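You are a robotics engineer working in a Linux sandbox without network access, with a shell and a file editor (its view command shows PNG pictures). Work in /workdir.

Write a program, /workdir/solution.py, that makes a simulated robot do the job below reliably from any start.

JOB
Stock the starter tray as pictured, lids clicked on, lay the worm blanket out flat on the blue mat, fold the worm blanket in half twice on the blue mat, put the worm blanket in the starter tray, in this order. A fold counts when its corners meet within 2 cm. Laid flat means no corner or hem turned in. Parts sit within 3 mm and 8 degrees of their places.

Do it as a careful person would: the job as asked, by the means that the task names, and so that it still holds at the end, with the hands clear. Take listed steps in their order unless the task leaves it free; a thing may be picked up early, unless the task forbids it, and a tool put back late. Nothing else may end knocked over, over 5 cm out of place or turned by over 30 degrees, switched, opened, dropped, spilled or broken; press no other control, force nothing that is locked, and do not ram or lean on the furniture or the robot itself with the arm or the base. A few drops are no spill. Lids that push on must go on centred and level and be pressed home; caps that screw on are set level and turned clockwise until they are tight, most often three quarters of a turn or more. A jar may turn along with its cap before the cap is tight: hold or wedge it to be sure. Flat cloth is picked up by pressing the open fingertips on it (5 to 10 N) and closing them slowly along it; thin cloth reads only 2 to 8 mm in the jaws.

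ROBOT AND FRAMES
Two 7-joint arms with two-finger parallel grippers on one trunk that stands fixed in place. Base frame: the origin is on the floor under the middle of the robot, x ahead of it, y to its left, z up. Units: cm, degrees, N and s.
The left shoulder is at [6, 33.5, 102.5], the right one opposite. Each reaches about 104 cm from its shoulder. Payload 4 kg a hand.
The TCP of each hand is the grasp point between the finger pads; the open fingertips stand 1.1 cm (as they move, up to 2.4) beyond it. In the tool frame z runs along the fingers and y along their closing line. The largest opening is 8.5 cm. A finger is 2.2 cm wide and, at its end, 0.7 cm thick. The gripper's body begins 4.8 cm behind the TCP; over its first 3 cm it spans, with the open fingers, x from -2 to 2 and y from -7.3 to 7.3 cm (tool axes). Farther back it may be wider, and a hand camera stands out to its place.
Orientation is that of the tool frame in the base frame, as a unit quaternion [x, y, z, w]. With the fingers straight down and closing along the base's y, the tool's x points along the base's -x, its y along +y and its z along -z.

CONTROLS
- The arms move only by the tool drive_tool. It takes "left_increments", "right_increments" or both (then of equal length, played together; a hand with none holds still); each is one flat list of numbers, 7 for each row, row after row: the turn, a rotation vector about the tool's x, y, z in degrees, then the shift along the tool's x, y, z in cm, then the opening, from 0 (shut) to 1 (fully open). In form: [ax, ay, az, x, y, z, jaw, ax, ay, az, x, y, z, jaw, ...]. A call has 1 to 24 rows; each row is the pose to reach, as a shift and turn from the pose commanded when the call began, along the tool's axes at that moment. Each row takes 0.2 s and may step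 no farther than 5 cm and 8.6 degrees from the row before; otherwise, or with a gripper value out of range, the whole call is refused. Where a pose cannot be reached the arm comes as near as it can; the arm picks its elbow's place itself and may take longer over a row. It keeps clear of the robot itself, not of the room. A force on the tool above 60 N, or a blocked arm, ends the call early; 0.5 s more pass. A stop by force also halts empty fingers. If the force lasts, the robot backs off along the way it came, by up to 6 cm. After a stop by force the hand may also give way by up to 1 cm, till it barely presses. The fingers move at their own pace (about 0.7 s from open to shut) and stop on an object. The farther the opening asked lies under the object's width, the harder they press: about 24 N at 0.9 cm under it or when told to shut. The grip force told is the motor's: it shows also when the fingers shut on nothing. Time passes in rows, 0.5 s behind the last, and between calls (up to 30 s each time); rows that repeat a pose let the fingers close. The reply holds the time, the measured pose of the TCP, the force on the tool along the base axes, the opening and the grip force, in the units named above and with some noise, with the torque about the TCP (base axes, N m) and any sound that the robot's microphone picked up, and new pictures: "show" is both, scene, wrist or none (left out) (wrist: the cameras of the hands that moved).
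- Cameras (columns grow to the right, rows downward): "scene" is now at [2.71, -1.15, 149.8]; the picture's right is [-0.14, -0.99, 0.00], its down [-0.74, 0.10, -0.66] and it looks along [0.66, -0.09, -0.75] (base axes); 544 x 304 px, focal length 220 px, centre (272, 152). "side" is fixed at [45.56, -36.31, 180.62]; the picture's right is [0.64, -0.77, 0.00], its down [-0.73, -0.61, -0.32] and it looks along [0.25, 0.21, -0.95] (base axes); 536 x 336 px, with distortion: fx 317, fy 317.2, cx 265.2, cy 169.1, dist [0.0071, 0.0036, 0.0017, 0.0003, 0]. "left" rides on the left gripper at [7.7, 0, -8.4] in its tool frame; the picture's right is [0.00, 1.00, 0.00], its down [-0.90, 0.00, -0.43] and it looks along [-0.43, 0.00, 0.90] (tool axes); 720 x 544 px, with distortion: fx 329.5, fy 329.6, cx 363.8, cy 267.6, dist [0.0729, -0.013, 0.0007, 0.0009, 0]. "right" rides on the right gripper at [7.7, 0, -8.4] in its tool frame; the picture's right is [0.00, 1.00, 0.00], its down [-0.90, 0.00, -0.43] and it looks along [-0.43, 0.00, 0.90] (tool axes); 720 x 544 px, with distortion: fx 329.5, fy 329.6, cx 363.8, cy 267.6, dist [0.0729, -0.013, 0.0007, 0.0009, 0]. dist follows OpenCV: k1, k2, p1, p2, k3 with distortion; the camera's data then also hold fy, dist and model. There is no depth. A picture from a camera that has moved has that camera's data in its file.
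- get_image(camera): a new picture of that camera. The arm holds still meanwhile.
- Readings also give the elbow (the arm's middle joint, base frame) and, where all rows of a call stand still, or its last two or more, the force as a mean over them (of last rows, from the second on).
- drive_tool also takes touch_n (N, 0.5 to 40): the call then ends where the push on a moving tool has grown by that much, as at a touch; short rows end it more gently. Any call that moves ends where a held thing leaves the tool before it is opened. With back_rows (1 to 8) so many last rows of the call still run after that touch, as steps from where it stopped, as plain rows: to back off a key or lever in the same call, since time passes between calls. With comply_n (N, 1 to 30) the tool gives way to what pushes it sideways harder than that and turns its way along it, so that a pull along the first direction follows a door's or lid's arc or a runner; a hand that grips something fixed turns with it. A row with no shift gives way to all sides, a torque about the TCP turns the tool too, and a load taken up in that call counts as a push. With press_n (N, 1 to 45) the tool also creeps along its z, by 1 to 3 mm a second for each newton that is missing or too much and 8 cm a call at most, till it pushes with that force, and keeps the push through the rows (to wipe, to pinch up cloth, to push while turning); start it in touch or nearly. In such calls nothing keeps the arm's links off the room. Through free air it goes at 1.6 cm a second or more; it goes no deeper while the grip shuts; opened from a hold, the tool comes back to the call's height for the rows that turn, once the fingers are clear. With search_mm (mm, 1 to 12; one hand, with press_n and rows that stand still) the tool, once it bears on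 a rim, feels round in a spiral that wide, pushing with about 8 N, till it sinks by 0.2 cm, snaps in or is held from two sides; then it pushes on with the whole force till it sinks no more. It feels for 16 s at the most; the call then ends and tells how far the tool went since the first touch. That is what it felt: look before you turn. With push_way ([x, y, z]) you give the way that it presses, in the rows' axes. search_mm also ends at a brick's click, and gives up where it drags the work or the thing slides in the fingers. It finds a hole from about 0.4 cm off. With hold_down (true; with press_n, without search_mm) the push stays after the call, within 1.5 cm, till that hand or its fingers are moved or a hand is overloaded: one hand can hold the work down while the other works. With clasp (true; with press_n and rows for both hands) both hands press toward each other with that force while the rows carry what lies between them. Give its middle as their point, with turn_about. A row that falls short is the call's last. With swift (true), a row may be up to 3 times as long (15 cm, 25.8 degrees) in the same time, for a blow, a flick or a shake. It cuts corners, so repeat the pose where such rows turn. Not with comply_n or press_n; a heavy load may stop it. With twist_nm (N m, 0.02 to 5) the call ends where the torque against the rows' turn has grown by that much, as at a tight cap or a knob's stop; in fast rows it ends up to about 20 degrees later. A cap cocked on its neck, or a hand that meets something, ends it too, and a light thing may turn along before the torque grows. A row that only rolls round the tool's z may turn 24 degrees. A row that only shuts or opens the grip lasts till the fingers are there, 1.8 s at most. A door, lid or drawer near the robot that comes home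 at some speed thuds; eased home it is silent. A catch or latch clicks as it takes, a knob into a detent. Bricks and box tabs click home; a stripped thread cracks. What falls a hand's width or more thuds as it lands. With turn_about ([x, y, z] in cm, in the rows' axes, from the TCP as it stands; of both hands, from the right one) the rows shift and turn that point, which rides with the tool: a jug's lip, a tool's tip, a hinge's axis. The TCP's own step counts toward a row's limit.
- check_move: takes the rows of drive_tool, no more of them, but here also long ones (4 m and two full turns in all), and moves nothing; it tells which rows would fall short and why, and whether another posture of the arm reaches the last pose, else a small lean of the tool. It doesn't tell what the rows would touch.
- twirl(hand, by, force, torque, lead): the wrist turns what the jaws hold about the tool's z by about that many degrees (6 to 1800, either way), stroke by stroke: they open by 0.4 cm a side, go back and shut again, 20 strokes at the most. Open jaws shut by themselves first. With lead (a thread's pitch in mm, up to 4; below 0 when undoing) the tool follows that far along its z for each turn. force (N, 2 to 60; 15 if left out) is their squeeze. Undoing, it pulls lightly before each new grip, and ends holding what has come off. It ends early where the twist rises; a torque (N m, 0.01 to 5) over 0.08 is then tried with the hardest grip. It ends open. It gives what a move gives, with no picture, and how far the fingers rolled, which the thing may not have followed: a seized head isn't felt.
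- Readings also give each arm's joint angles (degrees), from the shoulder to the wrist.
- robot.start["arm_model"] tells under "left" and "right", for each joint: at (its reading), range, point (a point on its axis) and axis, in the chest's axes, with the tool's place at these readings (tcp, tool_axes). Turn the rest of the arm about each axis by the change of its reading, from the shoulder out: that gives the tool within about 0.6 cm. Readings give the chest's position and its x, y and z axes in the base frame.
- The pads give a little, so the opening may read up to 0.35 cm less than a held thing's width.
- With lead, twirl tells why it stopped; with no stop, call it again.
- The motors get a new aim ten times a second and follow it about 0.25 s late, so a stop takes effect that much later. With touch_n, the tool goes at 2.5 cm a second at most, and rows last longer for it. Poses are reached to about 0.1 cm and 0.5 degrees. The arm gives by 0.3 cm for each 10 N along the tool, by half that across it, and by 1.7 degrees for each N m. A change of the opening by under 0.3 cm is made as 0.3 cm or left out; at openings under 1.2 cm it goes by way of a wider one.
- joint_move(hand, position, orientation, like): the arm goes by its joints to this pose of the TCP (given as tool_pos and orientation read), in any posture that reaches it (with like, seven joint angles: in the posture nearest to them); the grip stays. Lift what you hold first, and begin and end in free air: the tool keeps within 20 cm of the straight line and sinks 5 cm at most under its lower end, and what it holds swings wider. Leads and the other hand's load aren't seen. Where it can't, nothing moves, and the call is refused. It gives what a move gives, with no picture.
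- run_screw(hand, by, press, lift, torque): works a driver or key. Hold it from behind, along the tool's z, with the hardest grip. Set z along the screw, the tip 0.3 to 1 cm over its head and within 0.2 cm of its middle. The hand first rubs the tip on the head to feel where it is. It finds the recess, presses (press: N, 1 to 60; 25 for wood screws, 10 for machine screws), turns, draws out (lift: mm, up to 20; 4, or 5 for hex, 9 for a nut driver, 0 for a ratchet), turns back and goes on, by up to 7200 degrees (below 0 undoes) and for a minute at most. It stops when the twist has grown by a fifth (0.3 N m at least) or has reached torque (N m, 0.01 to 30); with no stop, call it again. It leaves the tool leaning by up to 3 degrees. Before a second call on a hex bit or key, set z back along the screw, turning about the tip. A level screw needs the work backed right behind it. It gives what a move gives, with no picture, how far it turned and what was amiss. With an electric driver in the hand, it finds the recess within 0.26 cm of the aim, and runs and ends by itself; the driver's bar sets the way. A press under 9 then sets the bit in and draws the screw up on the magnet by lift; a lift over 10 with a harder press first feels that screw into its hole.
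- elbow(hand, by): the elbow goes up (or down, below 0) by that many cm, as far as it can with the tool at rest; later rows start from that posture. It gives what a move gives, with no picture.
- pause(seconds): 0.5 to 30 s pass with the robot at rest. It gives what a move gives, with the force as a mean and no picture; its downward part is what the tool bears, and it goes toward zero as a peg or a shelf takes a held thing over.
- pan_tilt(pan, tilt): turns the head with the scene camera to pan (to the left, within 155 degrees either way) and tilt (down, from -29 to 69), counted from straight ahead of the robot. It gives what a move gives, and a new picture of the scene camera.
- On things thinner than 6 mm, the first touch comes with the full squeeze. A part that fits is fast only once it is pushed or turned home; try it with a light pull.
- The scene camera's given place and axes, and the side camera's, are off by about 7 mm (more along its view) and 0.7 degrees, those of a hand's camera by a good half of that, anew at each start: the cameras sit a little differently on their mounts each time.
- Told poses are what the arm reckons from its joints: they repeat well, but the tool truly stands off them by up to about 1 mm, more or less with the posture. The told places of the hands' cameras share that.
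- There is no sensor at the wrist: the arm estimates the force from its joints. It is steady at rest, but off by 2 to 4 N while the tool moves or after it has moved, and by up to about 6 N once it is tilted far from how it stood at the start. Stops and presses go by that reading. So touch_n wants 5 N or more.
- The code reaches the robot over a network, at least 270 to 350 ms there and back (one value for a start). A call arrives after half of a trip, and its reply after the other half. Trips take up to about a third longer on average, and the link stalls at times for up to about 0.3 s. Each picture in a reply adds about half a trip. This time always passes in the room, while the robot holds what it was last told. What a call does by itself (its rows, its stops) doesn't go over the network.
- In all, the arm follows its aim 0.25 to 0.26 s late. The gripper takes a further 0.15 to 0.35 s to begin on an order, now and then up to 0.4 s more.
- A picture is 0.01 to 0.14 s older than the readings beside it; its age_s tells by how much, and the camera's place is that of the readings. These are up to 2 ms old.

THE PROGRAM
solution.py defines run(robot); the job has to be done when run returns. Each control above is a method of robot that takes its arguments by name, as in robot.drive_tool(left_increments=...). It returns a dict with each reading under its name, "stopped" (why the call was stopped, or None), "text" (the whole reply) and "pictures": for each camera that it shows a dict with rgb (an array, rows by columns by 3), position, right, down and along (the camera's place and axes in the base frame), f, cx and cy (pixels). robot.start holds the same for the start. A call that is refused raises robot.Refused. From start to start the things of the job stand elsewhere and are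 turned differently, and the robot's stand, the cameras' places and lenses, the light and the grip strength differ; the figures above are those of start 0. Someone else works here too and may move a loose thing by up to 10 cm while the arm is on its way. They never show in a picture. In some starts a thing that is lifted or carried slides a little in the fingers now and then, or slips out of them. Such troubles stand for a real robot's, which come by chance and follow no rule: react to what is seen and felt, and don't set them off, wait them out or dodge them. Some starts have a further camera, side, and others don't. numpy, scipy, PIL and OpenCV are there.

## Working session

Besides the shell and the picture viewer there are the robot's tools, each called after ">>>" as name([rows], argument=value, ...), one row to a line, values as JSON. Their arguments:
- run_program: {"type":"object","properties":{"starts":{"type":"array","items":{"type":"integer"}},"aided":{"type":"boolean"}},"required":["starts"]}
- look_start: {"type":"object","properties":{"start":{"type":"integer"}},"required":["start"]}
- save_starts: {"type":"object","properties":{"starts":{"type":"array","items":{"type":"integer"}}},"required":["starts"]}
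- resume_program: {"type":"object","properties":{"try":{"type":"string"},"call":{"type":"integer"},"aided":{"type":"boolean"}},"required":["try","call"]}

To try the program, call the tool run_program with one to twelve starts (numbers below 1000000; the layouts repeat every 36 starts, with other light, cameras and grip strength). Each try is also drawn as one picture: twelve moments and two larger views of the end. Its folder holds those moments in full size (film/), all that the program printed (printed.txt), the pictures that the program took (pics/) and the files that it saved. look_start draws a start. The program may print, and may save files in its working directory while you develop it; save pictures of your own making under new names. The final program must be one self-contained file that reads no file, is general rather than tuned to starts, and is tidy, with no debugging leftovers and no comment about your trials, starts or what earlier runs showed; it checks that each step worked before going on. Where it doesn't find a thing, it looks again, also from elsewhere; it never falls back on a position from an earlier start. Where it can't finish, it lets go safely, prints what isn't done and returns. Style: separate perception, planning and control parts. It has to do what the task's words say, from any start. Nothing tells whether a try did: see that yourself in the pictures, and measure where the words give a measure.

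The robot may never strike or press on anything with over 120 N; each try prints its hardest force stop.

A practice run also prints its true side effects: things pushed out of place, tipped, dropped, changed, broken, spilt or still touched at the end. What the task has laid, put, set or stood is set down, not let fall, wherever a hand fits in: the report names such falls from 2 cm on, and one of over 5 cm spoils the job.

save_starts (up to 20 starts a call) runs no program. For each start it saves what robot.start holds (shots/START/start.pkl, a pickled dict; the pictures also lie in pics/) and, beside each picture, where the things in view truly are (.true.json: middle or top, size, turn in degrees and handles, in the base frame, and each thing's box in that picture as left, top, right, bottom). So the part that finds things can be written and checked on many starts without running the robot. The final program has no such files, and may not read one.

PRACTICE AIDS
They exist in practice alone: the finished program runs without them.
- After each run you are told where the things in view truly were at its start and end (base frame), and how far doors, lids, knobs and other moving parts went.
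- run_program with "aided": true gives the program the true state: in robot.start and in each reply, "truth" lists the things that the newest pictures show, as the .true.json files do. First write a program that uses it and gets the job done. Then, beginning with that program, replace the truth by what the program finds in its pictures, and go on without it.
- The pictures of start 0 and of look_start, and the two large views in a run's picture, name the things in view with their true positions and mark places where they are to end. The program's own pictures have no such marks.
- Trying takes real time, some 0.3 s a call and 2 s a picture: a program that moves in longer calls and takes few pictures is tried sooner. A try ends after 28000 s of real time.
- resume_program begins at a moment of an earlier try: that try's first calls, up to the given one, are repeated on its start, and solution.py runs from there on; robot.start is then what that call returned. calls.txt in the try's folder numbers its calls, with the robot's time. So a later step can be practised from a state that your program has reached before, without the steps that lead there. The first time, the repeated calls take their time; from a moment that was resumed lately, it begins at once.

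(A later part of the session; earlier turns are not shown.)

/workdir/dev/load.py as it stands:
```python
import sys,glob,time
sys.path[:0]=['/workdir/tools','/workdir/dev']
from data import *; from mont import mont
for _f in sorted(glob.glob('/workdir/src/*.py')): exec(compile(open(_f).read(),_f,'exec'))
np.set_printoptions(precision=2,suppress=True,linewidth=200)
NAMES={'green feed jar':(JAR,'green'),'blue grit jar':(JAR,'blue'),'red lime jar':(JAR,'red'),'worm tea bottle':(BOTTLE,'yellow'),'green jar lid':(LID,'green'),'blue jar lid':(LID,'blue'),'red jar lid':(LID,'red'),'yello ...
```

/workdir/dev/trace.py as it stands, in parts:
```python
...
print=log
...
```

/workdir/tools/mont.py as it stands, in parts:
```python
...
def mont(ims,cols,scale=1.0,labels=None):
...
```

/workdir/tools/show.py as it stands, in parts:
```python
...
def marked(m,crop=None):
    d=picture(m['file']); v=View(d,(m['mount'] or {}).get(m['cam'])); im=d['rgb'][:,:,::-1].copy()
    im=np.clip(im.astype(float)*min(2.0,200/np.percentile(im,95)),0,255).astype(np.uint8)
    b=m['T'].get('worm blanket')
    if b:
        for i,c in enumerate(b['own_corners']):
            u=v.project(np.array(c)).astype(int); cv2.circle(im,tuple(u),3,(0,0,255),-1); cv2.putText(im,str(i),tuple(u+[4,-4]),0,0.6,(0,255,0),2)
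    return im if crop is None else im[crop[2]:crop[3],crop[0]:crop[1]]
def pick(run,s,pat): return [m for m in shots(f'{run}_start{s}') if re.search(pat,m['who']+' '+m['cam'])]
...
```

View /workdir/v/a.png

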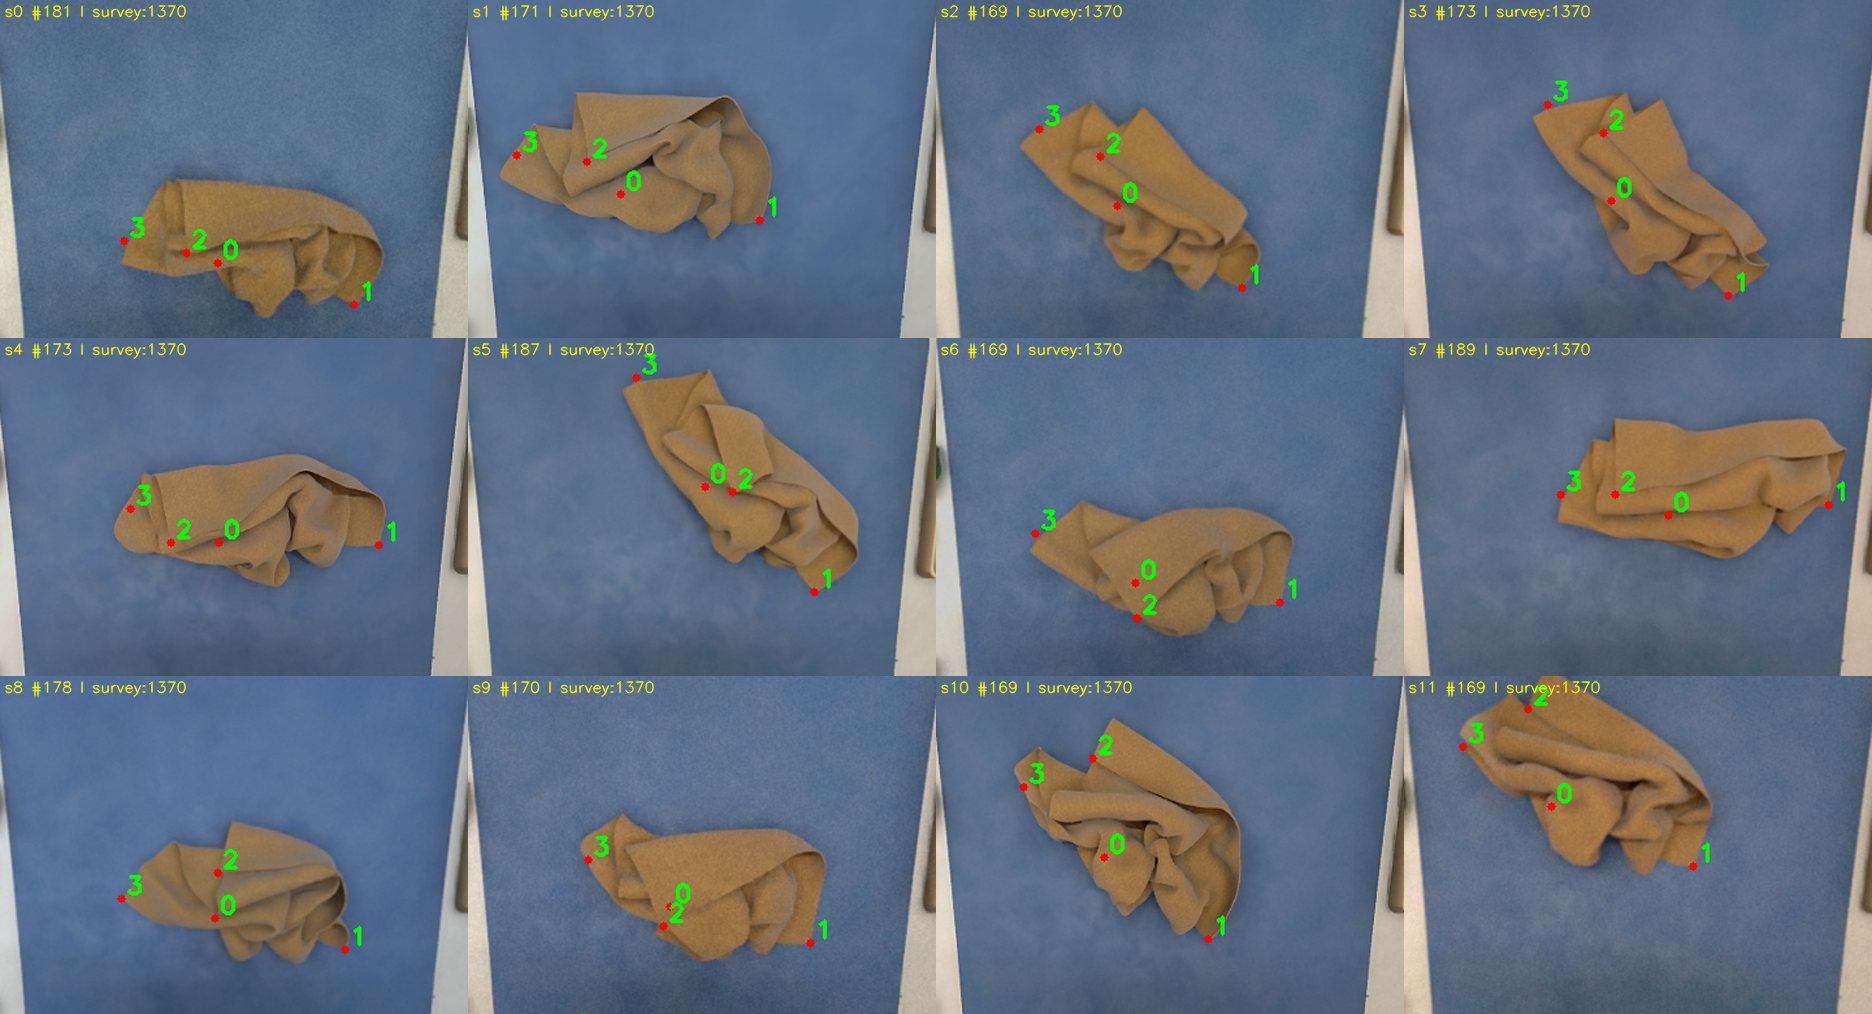

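```bash
cd /workdir; cat > /tmp/nf.py <<'EOF'
import sys; sys.argv=['x']
exec(open('/workdir/tools/show.py').read().split("if __name__")[0])
ims=[];lab=[]
for s,lo,hi in ((4,305,500),(6,300,440),(8,280,375),(10,435,520)):
    for m in pick('024',s,'survey'):
        if lo<=m['n']<=hi:
            b=m['T'].get('worm blanket')
            ims.append(marked(m,(180,560,30,330))); lab.append(f"s{s} #{m['n']} {b and b['lies_open']}")
print(len(ims))
cv2.imwrite('v/a.png',mont(ims[:24],6,0.84,lab[:24])); cv2.imwrite('v/b.png',mont(ims[24:],6,0.84,lab[24:]))
EOF
python /tmp/nf.py
```

```text
43
```

View /workdir/v/a.png

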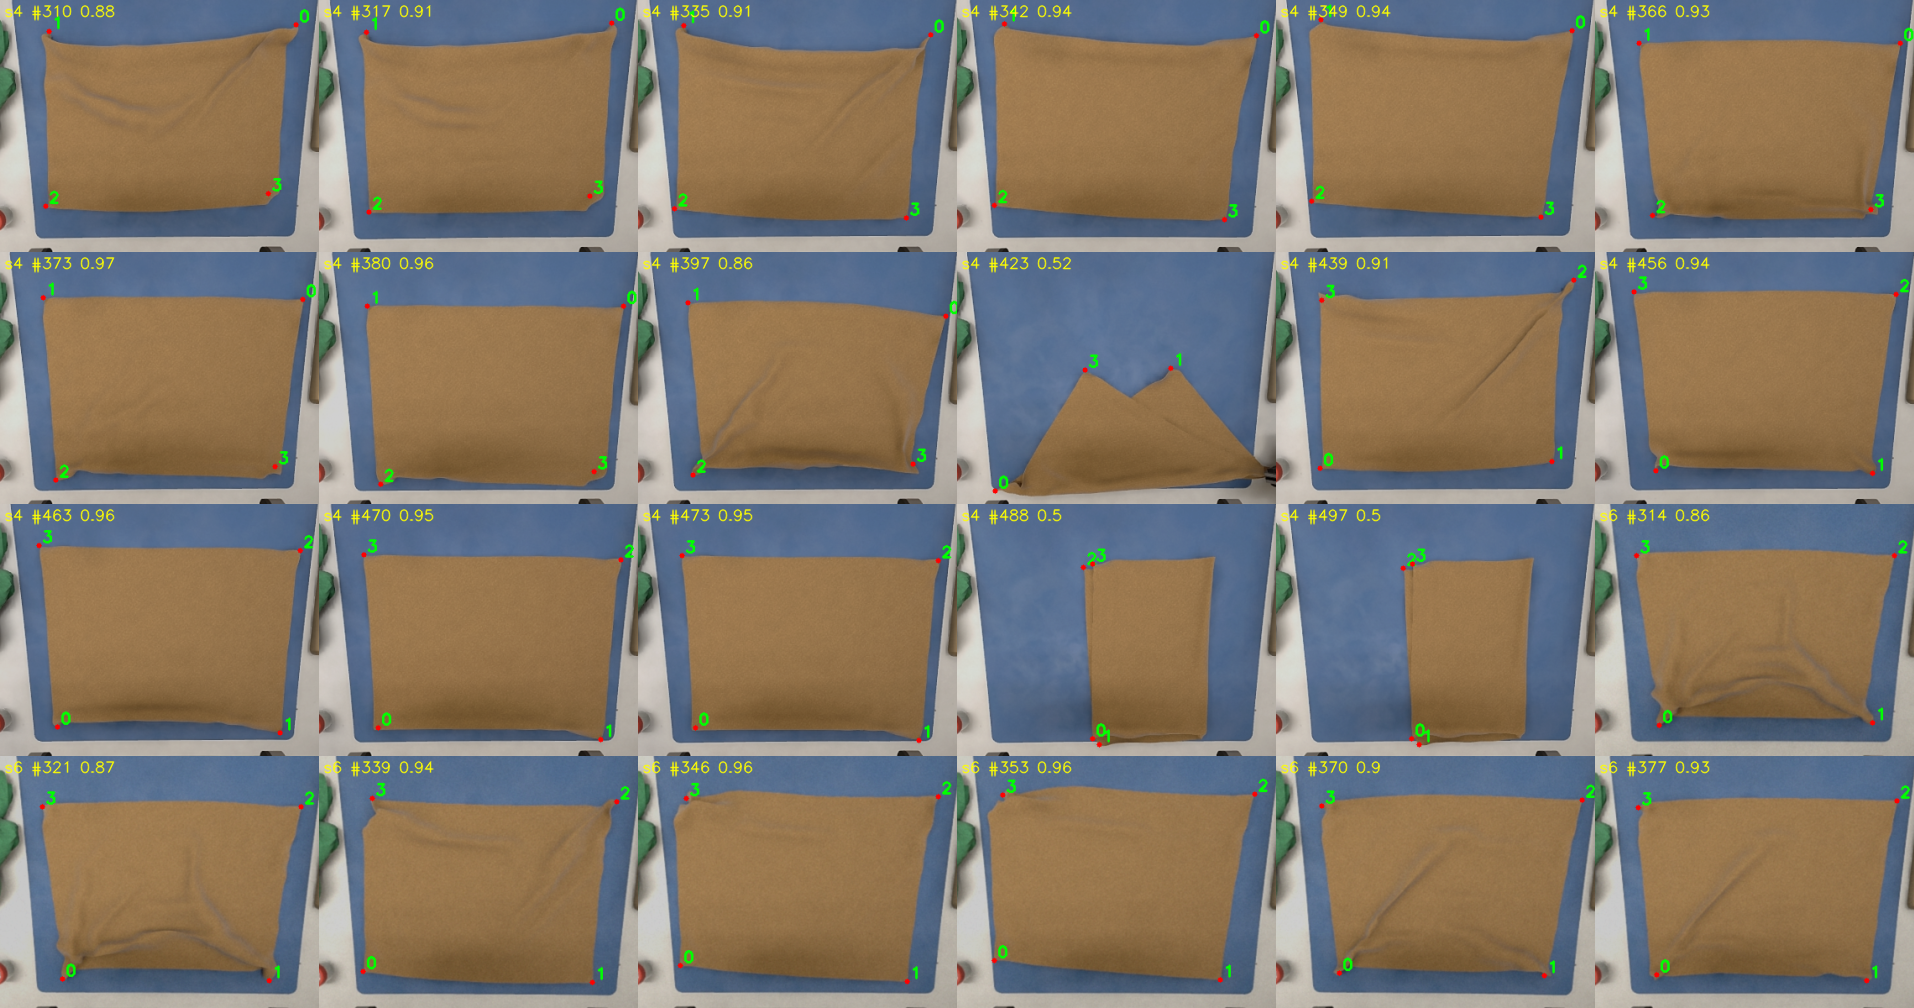

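View /workdir/v/b.png

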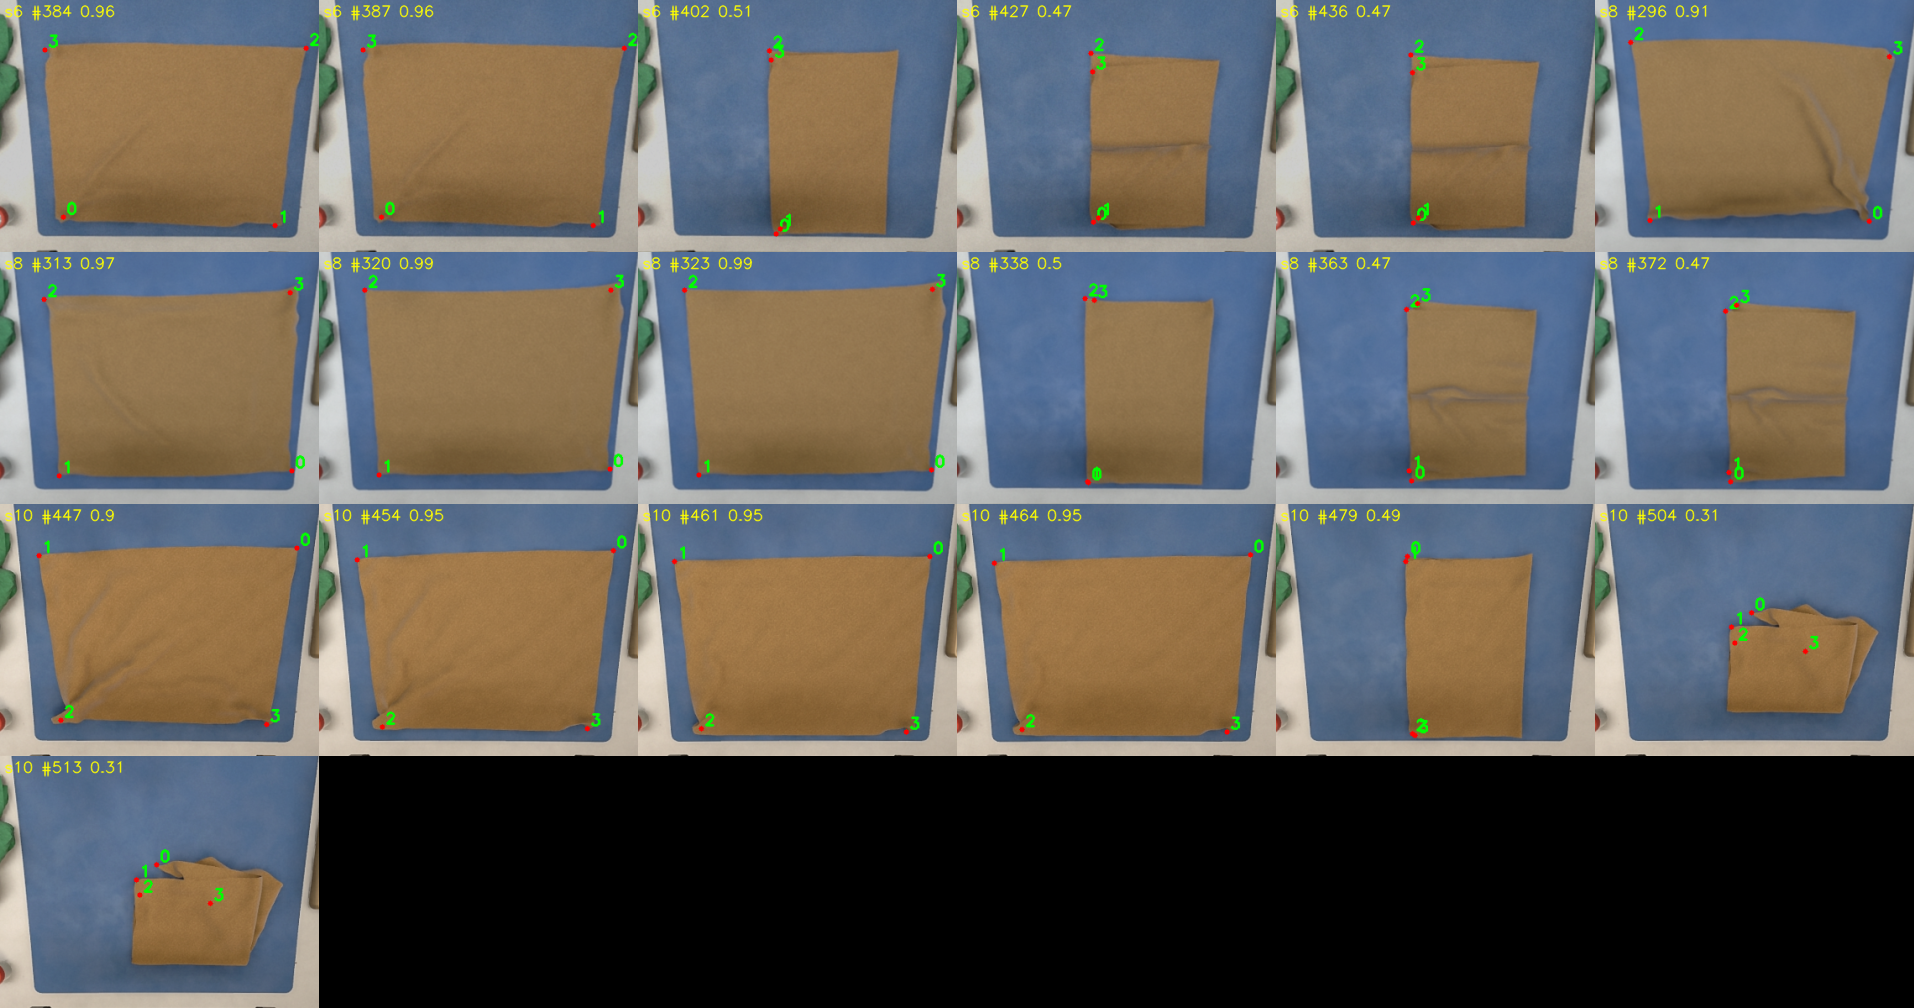

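```bash
cd /workdir; for s in 6 8 10; do grep -A32 -m1 '@ FOLD_AGAIN' runs/024_start$s/log.txt | cut -c1-260 | grep -v 'PIC\|^@ SEEN\|^TRUE survey' | sed 's/ | B .*//' | tail -n 22; done; python tools/show.py 024 6,8,10 'fold_again.* left' 1:5 4 0.66
```

```text
403 t917/2698 aim:1388<fold_again<work  l[67.88 13.01 80.46] F[-1  0  1] w5.0 g0 r[68.16 -2.53 80.46] F[2 0 0] w3.8 g0   
@ breadth 28.4
406 t920/2705 touch_down:1406<bare_lower_hem<fold_again {'touch_n': 10} l[67.89 13.88 77.21] F[-1  2  2] w5.0 g0   
407 t922/2710 touch_down:1408<bare_lower_hem<fold_again {'press_n': 5} l[67.9  13.9  76.87] F[-1  1  2] w5.0 g1   
408 t924/2720 bare_lower_hem:1635<fold_again<work {'press_n': 4} l[67.94 12.22 76.76] F[-1  1  5] w5.0 g0   
410 t926/2730 bare_lower_hem:1639<fold_again<work {'press_n': 4} l[67.87 11.93 76.77] F[-1  2  4] w5.0 g0   
411 t927/2738 bare_lower_hem:1641<fold_again<work  l[67.88 14.37 79.46] F[-2 -1  2] w3.8 g0   
@ close [67.9 14.9] | [68.2 -3.7]
412 t930/2744 touch_down:1406<close_on<fold_again {'touch_n': 10} l[67.87 14.42 77.37] F[-1  0  2] w3.75 g0 r[68.12 -2.55 77.42] F[0 0 1] w3.8 g0   
413 t932/2750 touch_down:1408<close_on<fold_again {'press_n': 6} l[67.9  14.4  76.92] F[-1  0  4] w3.8 g0 r[68.24 -2.51 76.84] F[0 0 7] w3.85 g1   
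414 t946/2848 close_on:1412<fold_again<work {'press_n': 6} l[67.91 14.5  76.99] F[-1 -1  6] w0.33 g4 r[68.31 -2.53 76.96] F[0 2 6] w0.4 g5   
415 t948/2862 close_on:1414<fold_again<work  l[67.93 14.54 77.64] F[ 0 -2  0] w0.2 g38 r[68.18 -2.65 77.28] F[ 0  2 -2] w0.4 g5   
@ held l[67.9 14.4 75. ] w0.2 r[68.2 -2.5 74.6] w0.4
TRUE pinched [[56.0, 14.2, 75.4], [56.9, 13.4, 75.9], [81.7, 14.6, 74.5], [79.0, 14.3, 75.6]] open 0.47 top 76.5 dist [1.3, 24.9, 2.9, 23.0, 25.7, 22.1]
416 t949/2876 fold_again:1651<work<run  l[67.89 14.54 78.93] F[ 0 -1  0] w0.2 g38 r[68.22 -2.66 78.63] F[ 2  2 -1] w0.2 g38   
@ breadth 26.3
418 t951/2883 fold_again:1653<work<run  l[67.91 14.5  77.67] F[-3 -2  1] w0.2 g38 r[68.44 -2.7  77.83] F[3 1 7] w0.2 g38   
trouble: the lower layer was not caught
@ BACK_OFF t951 call 418
419 t953/2895 back_off:1471<work<run  l[67.89 14.54 77.71] F[-3 -1  1] w3.8 g0   
420 t956/2907 back_off:1471<work<run  r[68.39 -2.86 77.88] F[ 0  2 -1] w3.8 g0   
421 t958/2909 back_off:1475<work<run  l[67.88 14.63 89.16] F[-2  0  0] w3.8 g0   
339 t727/2043 aim:1388<fold_again<work  l[68.75 13.48 80.57] F[-1  0 -1] w4.96 g0 r[68.37 -2.59 80.43] F[-2  0 -2] w3.76 g0   
@ breadth 27.8
342 t731/2052 touch_down:1406<bare_lower_hem<fold_again {'touch_n': 10} l[68.74 13.64 77.07] F[0 1 0] w4.96 g0   
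343 t732/2057 touch_down:1408<bare_lower_hem<fold_again {'press_n': 5} l[68.81 13.64 76.8 ] F[0 2 4] w5.0 g1   
344 t734/2067 bare_lower_hem:1635<fold_again<work {'press_n': 4} l[68.84 12.15 76.74] F[-1  4  4] w5.0 g1   
346 t736/2078 bare_lower_hem:1639<fold_again<work {'press_n': 4} l[68.87 11.93 76.74] F[-1  5  4] w5.0 g1   
347 t738/2085 bare_lower_hem:1641<fold_again<work  l[68.61 14.03 79.19] F[-1 -1 -1] w3.84 g0   
@ close [68.8 14.8] | [68.4 -3.8]
348 t741/2094 touch_down:1406<close_on<fold_again {'touch_n': 10} l[68.77 14.33 77.28] F[-1  1  0] w3.8 g0 r[68.47 -2.52 77.38] F[-3  0 -1] w3.76 g0   
349 t742/2102 touch_down:1408<close_on<fold_again {'press_n': 6} l[68.89 14.3  76.9 ] F[-2  1  6] w3.89 g1 r[68.65 -2.55 76.8 ] F[-3 -2  5] w3.84 g1   
350 t750/2164 close_on:1412<fold_again<work {'press_n': 6} l[69.05 14.42 77.02] F[1 1 6] w0.63 g6 r[68.86 -2.56 76.93] F[-2  0  7] w0.57 g4   
351 t752/2176 close_on:1414<fold_again<work  l[68.83 14.47 77.46] F[-1  0 -1] w0.21 g28 r[68.49 -2.66 77.06] F[-1 -1  0] w0.27 g28   
   SHORT right 0.9 [7.4, 64.8, -16.5, 58.6, -15.3, 51.1, 84.3]
@ held l[68.8 14.3 74.8] w0.21 r[68.5 -2.5 74.4] w0.27
TRUE pinched [[54.9, 14.1, 74.3], [56.5, 14.4, 74.8], [80.9, 14.6, 75.2], [81.5, 13.0, 75.7]] open 0.47 top 76.4 dist [1.7, 24.4, 1.8, 26.7, 26.0, 25.1]
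352 t753/2184 fold_again:1651<work<run  l[68.81 14.44 78.71] F[-1  0 -2] w0.21 g28 r[68.53 -2.66 78.4 ] F[-3  0 -1] w0.27 g28   
@ breadth 27.0
354 t754/2193 fold_again:1653<work<run  l[68.82 14.43 77.51] F[-1  0 -1] w0.21 g28 r[68.43 -2.67 77.05] F[-1  0 -1] w0.27 g28   
trouble: the lower layer was not caught
@ BACK_OFF t754 call 354
355 t757/2206 back_off:1471<work<run  l[68.79 14.44 77.49] F[-1  0 -1] w3.8 g0   
356 t759/2217 back_off:1471<work<run  r[68.47 -2.71 77.04] F[-1 -1  0] w3.76 g0   
480 t1179/3941 aim:1388<fold_again<work  l[67.95 12.53 80.62] F[-1 -1  2] w5.04 g0 r[68.18 -2.8  80.94] F[1 1 0] w3.8 g0   
@ breadth 30.7
483 t1183/3948 touch_down:1406<bare_lower_hem<fold_again {'touch_n': 10} l[68.04 13.52 77.38] F[ 2 -2  3] w5.04 g0   
484 t1184/3951 touch_down:1408<bare_lower_hem<fold_again {'press_n': 5} l[68.08 13.56 77.17] F[ 2 -2  3] w5.04 g0   
485 t1186/3957 bare_lower_hem:1635<fold_again<work {'press_n': 4} l[68.07 11.8  76.97] F[ 1 -2  2] w5.04 g0   
487 t1188/3962 bare_lower_hem:1639<fold_again<work {'press_n': 4} l[68.06 11.59 76.98] F[ 0 -2  1] w5.04 g0   
488 t1190/3965 bare_lower_hem:1641<fold_again<work  l[67.99 14.26 79.64] F[ 1 -3  0] w3.8 g0   
@ close [68.  14.8] | [68.2 -4. ]
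489 t1192/3970 touch_down:1406<close_on<fold_again {'touch_n': 10} l[68.05 14.21 77.43] F[ 2 -2  4] w3.8 g0 r[68.24 -2.83 77.52] F[0 0 0] w3.8 g0   
490 t1194/3981 touch_down:1408<close_on<fold_again {'press_n': 6} l[68.06 14.24 77.22] F[ 1 -2  4] w3.8 g0 r[68.28 -2.82 76.92] F[ 0 -1  6] w3.84 g0   
491 t1207/4075 close_on:1412<fold_again<work {'press_n': 6} l[68.03 14.38 77.01] F[ 0 -2  7] w0.28 g4 r[68.41 -2.81 77.04] F[2 2 6] w0.6 g16   
492 t1209/4088 close_on:1414<fold_again<work  l[67.99 14.38 77.76] F[ 1 -3  3] w0.28 g4 r[68.37 -2.88 77.67] F[3 1 3] w0.2 g32   
@ held l[68.  14.2 75.1] w0.28 r[68.4 -2.7 75. ] w0.2
TRUE pinched [[81.8, 13.7, 75.0], [79.4, 14.1, 75.4], [56.1, 14.0, 74.4], [54.6, 13.2, 74.6]] open 0.47 top 76.6 dist [2.5, 23.3, 1.7, 27.2, 25.7, 24.8]
493 t1210/4102 fold_again:1651<work<run  l[68.05 14.35 79.07] F[ 1 -3  2] w0.28 g4 r[68.25 -2.93 78.65] F[1 2 1] w0.2 g33   
@ breadth 26.6
495 t1216/4164 lay:1454<fold_again<work  l[79.84 14.4  90.79] F[-2 -3  2] w0.28 g3 r[79.67 -3.09 90.85] F[1 2 0] w0.2 g33   
496 t1220/4208 lay:1456<fold_again<work  l[60.03 14.46 77.88] F[ 2 -4  4] w0.28 g4 r[60.15 -3.01 78.  ] F[3 1 3] w0.2 g33   
TRUE laid [[73.8, 10.7, 75.1], [71.8, 13.7, 76.5], [69.6, 13.2, 75.5], [68.2, 2.0, 74.3]] open 0.28 top 78.7 dist [3.9, 2.5, 11.4, 10.4, 4.9, 12.4]
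@ laid l[60.  14.3 75.2] w0.28 r[60.2 -2.9 75.4] w0.2
497 t1222/4220 let_go:1432<fold_again<work  l[58.86 14.5  78.47] F[ 1 -1  3] w3.84 g0 r[58.87 -3.04 78.42] F[1 1 0] w3.84 g0   
498 t1224/4223 let_go:1433<fold_again<work  l[58.83 14.49 89.45] F[ 2 -2  1] w3.84 g0 r[58.81 -3.03 89.46] F[ 2  0 -1] w3.84 g0   
```

View /workdir/v/a.png

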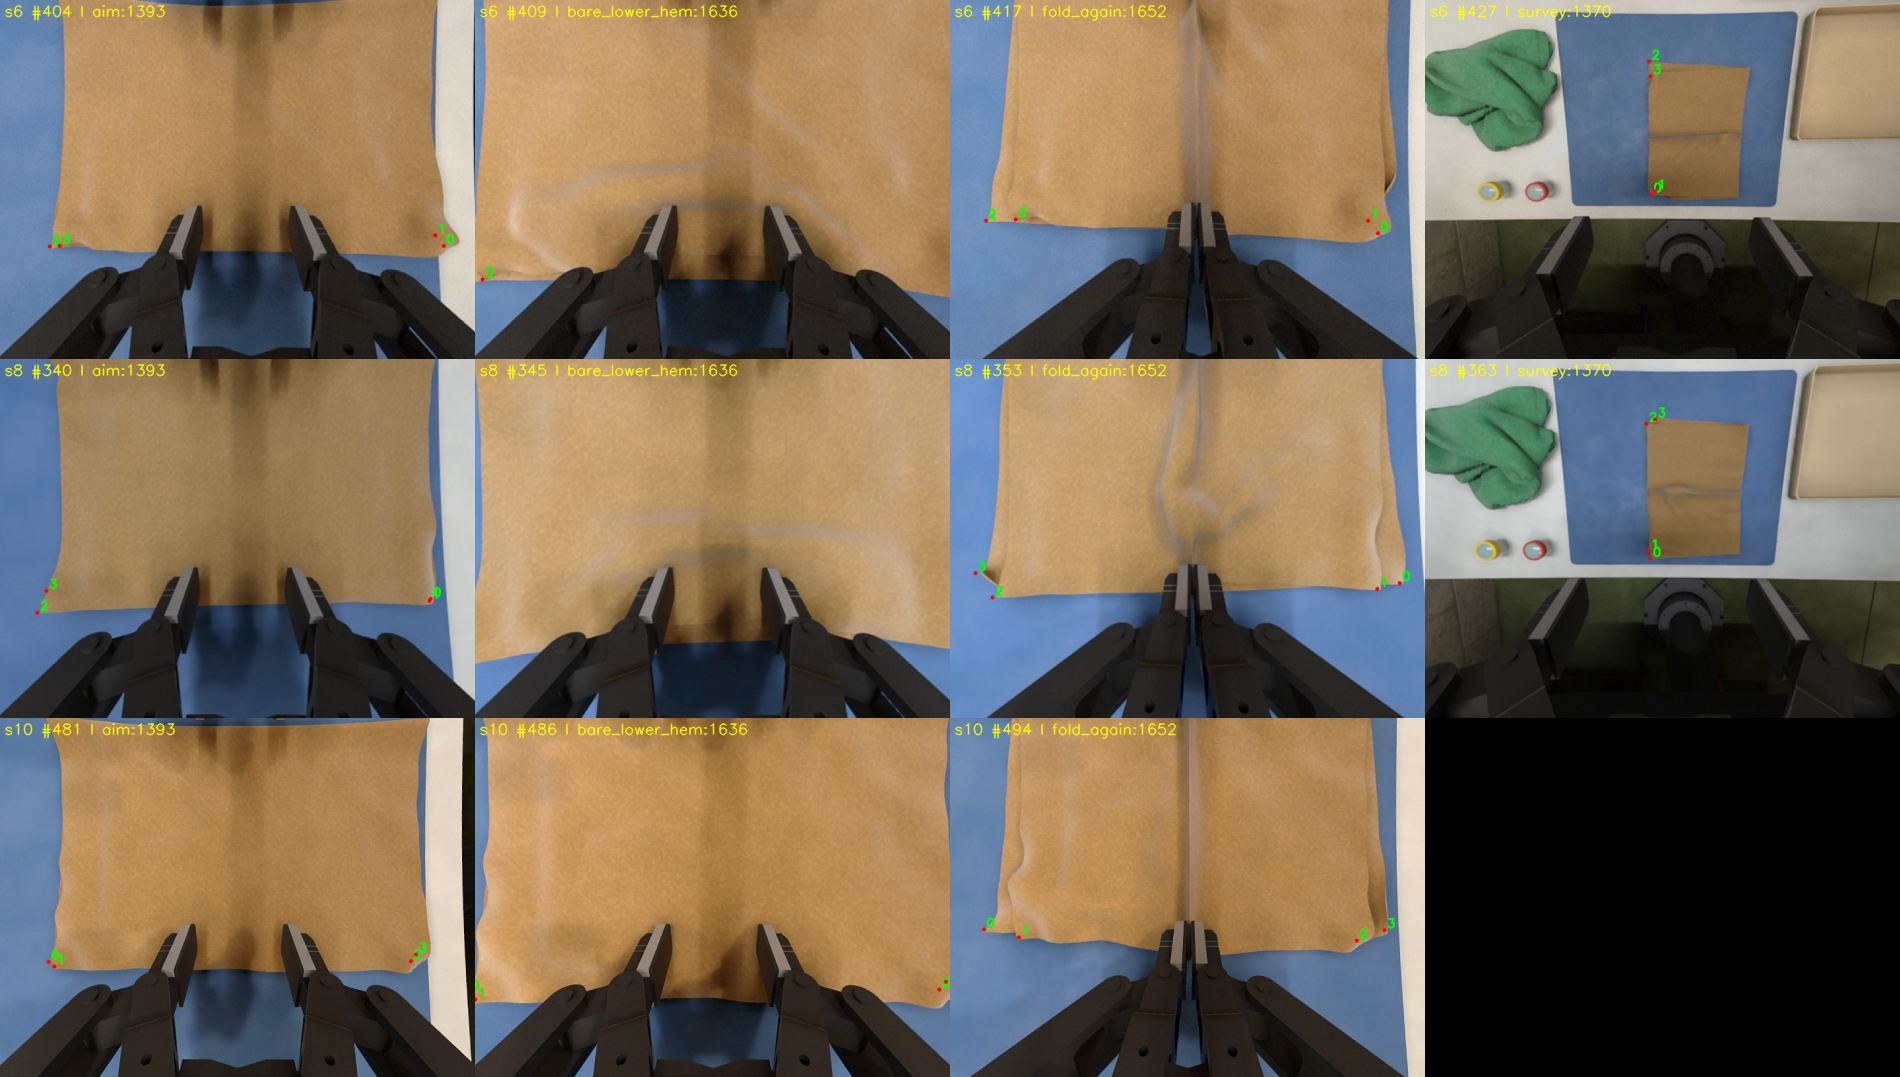

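```bash
cd /workdir; cat exp/f5.py; grep -E '^TRUE|^@' runs/021_start0/log.txt | cut -c1-200 | tail -22; ls runs/021_start0/pics | tail -30; cat tools/sp.py; cat src/40_plan.py | head -60
```

```text
def rolled(hand,toe,yaw,pitch,jaw,roll):
    p,axes,_=tp(hand,toe,yaw,pitch,jaw); axes=turn(xyz(way(yaw),0),-SIDE[hand]*roll)@axes
    return toe-axes@[TOE[0],0,tip_length(jaw)],axes,jaw
class Z(Y):
    def first(s,offset=0):
        C=s.see('start'); P={k:c.place for k,c in C.items()}
        far,near=(P[1,1]+P[1,-1])/2+[0,offset],(P[-1,1]+P[-1,-1])/2+[0,offset]; d=unit(far-near); y=heading(d)
        s.arms.go('left',(72,14,102),hand_axes(0,28),4)
        s.nip({'left':far-2.0*d,'right':near+1.3*d},{'left':(y,28,4.0),'right':(y,22,4.0)})
        s.drape(np.array([67.8,-2.5]),np.array([0,1.0]),16.3,s.mat.z,angle=0)
        return s.see('fold1')
    def sides(s,edges,bite=2.0,op=3.8,roll=3,force=6):
        arms,z=s.arms,s.mat.z; along=unit(edges['left']-edges['right']); fw=-square(along); y=heading(fw)
        def pose(h,up): return rolled(h,xyz(edges[h]-1.05*fw+SIDE[h]*(op/2-bite)*along,z+up),y,0,op,roll)
        P={h:[pose(h,14),pose(h,4)] for h in HANDS}; log('CAN',arms.can_move(P)); arms.move(P)
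        for h in HANDS:
            v=arms.look(h,True); ts=np.arange(-2.5,2.5,0.02)
            pl=edges[h]+SIDE[h]*ts[:,None,None]*along+np.arange(0,2.5,.1)[None,:,None]*fw
            e=np.median(ts[np.argmin(blanket_chart(v,s.mat,pl,z+0.3),axis=0)]); log('NOTE edge',h,e); edges[h]=edges[h]+SIDE[h]*e*along
        arms.move({h:[pose(h,0.7)] for h in HANDS},step=1.2); arms.press_down(HANDS,force,4)
        down=unit(sum(arms.axes(h).T@-UP for h in HANDS))
        arms.move({h:[(arms.tcp(h)-xyz(SIDE[h]*(op/2-0.35)*along,0),None,0)] for h in HANDS},least_rows=8,hold=1,press_n=force,push_way=down.tolist())
        arms.rise(HANDS,0.9,hold=3); note(arms,'pinched'); log('toes',edges,{h:(arms.toe(h),round(arms.yaw(h)),arms.width(h)) for h in HANDS}); s.pics()
    def lay(s,end,back,drop,z,height=1.2,run=4,clear=2.5):
        arms=s.arms; held,_=s.held_bar(); A={h:(arms.axes(h)) for h in HANDS}
        bar=lambda d,up:Bar(xyz(end+d*back,z+up),held.angle,held.span+0.2)
        def paths(bars): return {h:[(b.toe(h)-A[h]@TOE,A[h],None) for b in bars] for h in HANDS}
        top=replace(held,middle=xyz(held.middle,s.mat.z+drop+clear),span=held.span+0.2)
        lifting=[top,bar(drop+run,drop+clear)]; laying=[bar(drop+run,drop+0.9),bar(drop+run-5,drop-1.8),bar(2.5,2.4),bar(0,height)]
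        log('CAN',arms.can_move(paths(lifting+laying)))
        arms.move(paths(lifting[:1]),step=2.0,hold=3); note(arms,'lifted'); s.pics()
        arms.move(paths(lifting[1:]),step=2.0,hold=4); note(arms,'hanging')
        arms.move(paths(laying),step=1.5); note(arms,'laid'); s.pics()
        arms.move({h:[(arms.tcp(h)+xyz(SIDE[h]*1.4*way(held.angle),0),None,3.6)] for h in HANDS},least_rows=5,hold=1); note(arms,'opened')
        arms.rise(HANDS,10,step=2.5); note(arms,'released'); s.pics()
    def pack(s,C):
        a,st=s.arms,s.stocker
        s.grab({'left':C[-1,1],'right':C[-1,-1]},{'left':(0.9,0.9,-45,0,7.4),'right':(0.5,0.5,45,0,6.2)},force=6,shift=0.5)
        middle,along,inward=tray_frame(st.rings)
        s.drape(middle+17.0*inward-6.5*along,along,12.0,st.table+TRAY_FLOOR,angle=90,height=1.0,run=1.5,clear=4.5,via=[Bar(np.array([70,-6,91.]),90,s.held_bar()[0].span)])
        a.rise(HANDS,4); a.rest('left'); st.view_from((70,-27,100),0,15,8.5); note(a,'END')
def main(robot):
    a,st,f=restore(robot); f.__class__=Z; a.rise(HANDS,10); a.rest('right'); a.look('right')
    C=f.first(0.4); P={k:c.place for k,c in C.items()}
    f.sides({'left':(P[1,1]+P[-1,1])/2,'right':(P[1,-1]+P[-1,-1])/2})
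    f.lay(np.array([70.5,f.held_bar()[0].middle[1]]),np.array([-1.0,0]),11.8,f.mat.z)
    f.pack(f.see('fold2'))
TRUE start [[54.3, 27.7, 74.7], [55.4, -8.3, 74.3], [80.7, -9.8, 74.7], [79.5, 27.4, 74.7]] open 0.92 top 76.0 dist [36.0, 25.3, 37.2, 25.2, 45.9, 43.1]
TRUE pinched [[54.0, 26.7, 74.7], [55.0, -7.6, 74.6], [81.4, -8.2, 74.6], [80.2, 26.2, 74.3]] open 0.89 top 76.1 dist [34.3, 26.4, 34.4, 26.2, 44.4, 42.2]
TRUE hanging [[54.8, 18.8, 75.9], [55.9, 18.0, 75.7], [81.9, 17.8, 75.6], [81.6, 19.1, 76.2]] open 0.07 top 94.5 dist [1.4, 26.0, 1.5, 26.8, 27.1, 25.7]
TRUE laid [[54.9, 14.9, 75.3], [55.4, 14.6, 74.7], [82.9, 14.5, 74.3], [82.3, 14.8, 74.5]] open 0.49 top 76.5 dist [0.8, 27.5, 0.7, 27.4, 28.0, 26.9]
TRUE opened [[54.9, 14.8, 75.3], [55.4, 14.5, 74.8], [82.9, 14.5, 74.3], [82.3, 14.8, 74.5]] open 0.51 top 75.5 dist [0.8, 27.5, 0.7, 27.4, 28.0, 26.9]
TRUE released [[54.9, 14.8, 75.3], [55.4, 14.5, 74.8], [82.9, 14.5, 74.3], [82.3, 14.8, 74.5]] open 0.51 top 75.5 dist [0.8, 27.5, 0.7, 27.4, 28.0, 26.9]
TRUE fold1 [[54.9, 14.8, 75.3], [55.4, 14.5, 74.8], [82.9, 14.5, 74.3], [82.3, 14.8, 74.5]] open 0.51 top 75.5 dist [0.8, 27.5, 0.7, 27.4, 28.0, 26.9]
TRUE pinched [[55.2, 14.9, 75.2], [55.6, 14.6, 74.7], [82.6, 14.5, 74.3], [81.9, 14.7, 74.5]] open 0.48 top 75.8 dist [0.7, 27.0, 0.8, 26.7, 27.4, 26.3]
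TRUE lifted [[62.7, 14.3, 77.3], [65.5, 12.9, 76.1], [74.6, 13.0, 76.3], [75.1, 13.5, 77.7]] open 0.2 top 89.5 dist [3.4, 9.1, 1.6, 12.4, 12.0, 9.8]
TRUE hanging [[49.8, 14.5, 77.3], [53.3, 13.0, 76.1], [61.5, 13.0, 76.5], [62.0, 13.5, 77.9]] open 0.2 top 89.7 dist [4.0, 8.2, 1.6, 12.3, 11.8, 8.9]
TRUE laid [[57.8, 15.5, 74.9], [58.0, 14.5, 74.7], [62.7, 13.1, 74.3], [66.7, 13.3, 74.3]] open 0.29 top 77.1 dist [1.0, 4.9, 4.0, 9.2, 5.5, 8.8]
TRUE opened [[57.7, 15.5, 75.0], [58.0, 14.5, 74.8], [62.7, 13.1, 74.3], [66.7, 13.3, 74.3]] open 0.29 top 77.2 dist [1.1, 4.9, 4.0, 9.3, 5.6, 8.8]
TRUE released [[57.7, 15.5, 75.0], [58.0, 14.5, 74.8], [62.7, 13.1, 74.3], [66.7, 13.3, 74.3]] open 0.29 top 77.2 dist [1.1, 4.9, 4.0, 9.3, 5.6, 8.8]
TRUE fold2 [[57.7, 15.5, 75.0], [58.0, 14.5, 74.8], [62.7, 13.1, 74.3], [66.7, 13.3, 74.3]] open 0.29 top 77.2 dist [1.1, 4.9, 4.0, 9.3, 5.6, 8.8]
TRUE pinched [[58.3, 14.1, 76.8], [58.9, 13.4, 75.8], [62.6, 13.0, 74.3], [66.7, 13.3, 74.3]] open 0.25 top 77.4 dist [1.4, 4.0, 4.1, 8.8, 5.1, 7.9]
TRUE hanging [[83.6, -17.1, 93.9], [84.3, -17.6, 93.0], [80.9, -13.4, 75.9], [84.5, -13.5, 78.0]] open 0.15 top 95.5 dist [1.2, 17.9, 4.2, 16.3, 18.6, 15.6]
TRUE laid [[71.5, -17.2, 78.6], [71.8, -17.5, 77.4], [81.2, -13.4, 75.7], [84.5, -13.9, 77.0]] open 0.28 top 79.0 dist [1.3, 10.4, 3.6, 13.5, 10.8, 13.2]
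TRUE opened [[70.3, -16.7, 75.1], [70.6, -17.0, 74.9], [81.2, -13.4, 75.6], [84.6, -13.8, 77.0]] open 0.31 top 77.7 dist [0.5, 11.2, 3.7, 14.7, 11.4, 14.5]
TRUE released [[70.3, -16.7, 75.1], [70.6, -17.0, 74.9], [81.2, -13.4, 75.6], [84.6, -13.8, 77.0]] open 0.31 top 77.7 dist [0.5, 11.2, 3.7, 14.7, 11.4, 14.5]
TRUE END [[70.3, -16.7, 75.1], [70.6, -17.0, 74.9], [81.2, -13.4, 75.6], [84.6, -13.8, 77.0]] open 0.31 top 77.7 dist [0.5, 11.2, 3.7, 14.7, 11.4, 14.5]
339_right.json
339_right.png
342_left.json
342_left.png
343_right.json
343_right.png
346_left.json
346_left.png
347_right.json
347_right.png
351_left.json
351_left.png
354_left.json
354_left.png
355_right.json
355_right.png
360_left.json
360_left.png
361_right.json
361_right.png
365_left.json
365_left.png
366_right.json
366_right.png
370_left.json
370_left.png
371_right.json
371_right.png
376_right.json
376_right.png
# sp.py RUN_startS indices cols scale [crop] -> v/a.png: the pictures a resumed try took itself, true corners marked
exec(open('/workdir/dev/load.py').read())
import os
r='/workdir/runs/'+sys.argv[1]; mf=sorted(glob.glob(r+'/meta*.pkl'),key=lambda f:int(f.split('meta')[-1][:-4]))
fs=sorted(f for f in glob.glob(r+'/pics/*.png') if not os.path.basename(f).startswith('000_'))[-len(mf):]
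idx=eval(f'list(range(len(mf)))[{sys.argv[2]}]') if ':' in sys.argv[2] else [int(i) for i in sys.argv[2].split(',')]
crop=[int(x) for x in sys.argv[5].split(',')] if len(sys.argv)>5 else None
ims=[];lab=[]
for i in idx:
    m=pickle.load(open(mf[i],'rb')); d=picture(fs[i]); v=View(d,m['mount'].get(m['cam'])); im=d['rgb'][:,:,::-1].copy()
    im=np.clip(im.astype(float)*min(1.6,230/np.percentile(im,95)),0,255).astype(np.uint8)
    for t in m['truth'] or []:
        if t['name']=='worm blanket':
            for j,c in enumerate(t['own_corners']):
                u=v.project(np.array(c)).astype(int); cv2.circle(im,tuple(u),3,(0,0,255),-1); cv2.putText(im,str(j),tuple(u+[4,-4]),0,0.6,(0,255,0),2)
    ims.append(im if crop is None else im[crop[2]:crop[3],crop[0]:crop[1]]); lab.append(f"{i} {m['cam'][0]} {'<'.join(w.split(':')[0] for w in m['who'].split('<')[:2])}")
cv2.imwrite('v/a.png',mont(ims,int(sys.argv[3]),float(sys.argv[4]),lab))
# ======================================================================== planning: the arms

SHOULDER = {"left": np.array([6, 33.5, 102.5]), "right": np.array([6, -33.5, 102.5])}
WRIST_BACK = 31.0       # from the TCP to the middle of the wrist
EASY_REACH = 70.0       # from the shoulder to the middle of the wrist
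FULL_OPEN = 8.5
TIP = 2.4               # shut fingertips beyond the TCP
REST = {"left": (52, 32, 104), "right": (52, -22, 104)}
REST_JOINTS = [0, 15, 0, 95, 0, 55, 0]


def hand_axes(yaw, pitch):
    """Tool axes with the fingers down, leaning by pitch toward the heading yaw, the camera on that side."""
    return Rotation.from_euler("ZYX", [yaw, -pitch, 180], degrees=True).as_matrix()


def tip_length(opening):
    """How far the fingertips stand beyond the TCP."""
    return np.interp(opening, [0, 2, 4, 5, 6, 7, 8.5], [2.4, 2.38, 2.2, 2.03, 1.82, 1.55, 1.1])


def radial(hand, p):
    return heading(np.asarray(p)[:2] - SHOULDER[hand][:2])


def stretch(hand, tcp, axes):
    return dist(tcp - WRIST_BACK * axes[:, 2], SHOULDER[hand])


def least_pitch(hand, tcp, yaw, at_least):
    """The most upright lean at this heading with which the hand reaches tcp easily."""
    for pitch in range(at_least, 61):
        if stretch(hand, tcp, hand_axes(yaw, pitch)) <= EASY_REACH:
            break
    return pitch


def clearance(tcp, axes, opening, obstacles):
    """Room between the fingers, with their linkage, and obstacles given as (foot, radius, height)."""
    sections = ((0, 0.7, 1.1), (1.5, 1.1, 1.1), (3, 1.5, 1.3), (4.5, 2.4, 1.4), (6, 3.2, 1.8), (7.5, 3.4, 2.0))
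    hull = tcp + np.array([(x, side * y, tip_length(opening) - back)
                           for back, thick, half in sections for x in (-half, 0, half)
                           for y in (opening / 2, opening / 2 + thick) for side in (1, -1)]) @ axes.T
    return min(np.maximum(dist(hull[:, :2], p[:2]) - r, hull[:, 2] - p[2] - h).min() for p, r, h in obstacles)


# ======================================================================== planning: the kit

@dataclass
class Grip:
    yaw: float
    pitch: float
    offset: np.ndarray      # TCP from the part's foot, for yaw 0
    opening: float

    @property
    def axes(self):
        return hand_axes(self.yaw, self.pitch)

    def tcp(self, foot):
```

```bash
cd /workdir; python tools/sp.py 021_start0 -14:-3 4 0.62
```

```text
(no output)
```

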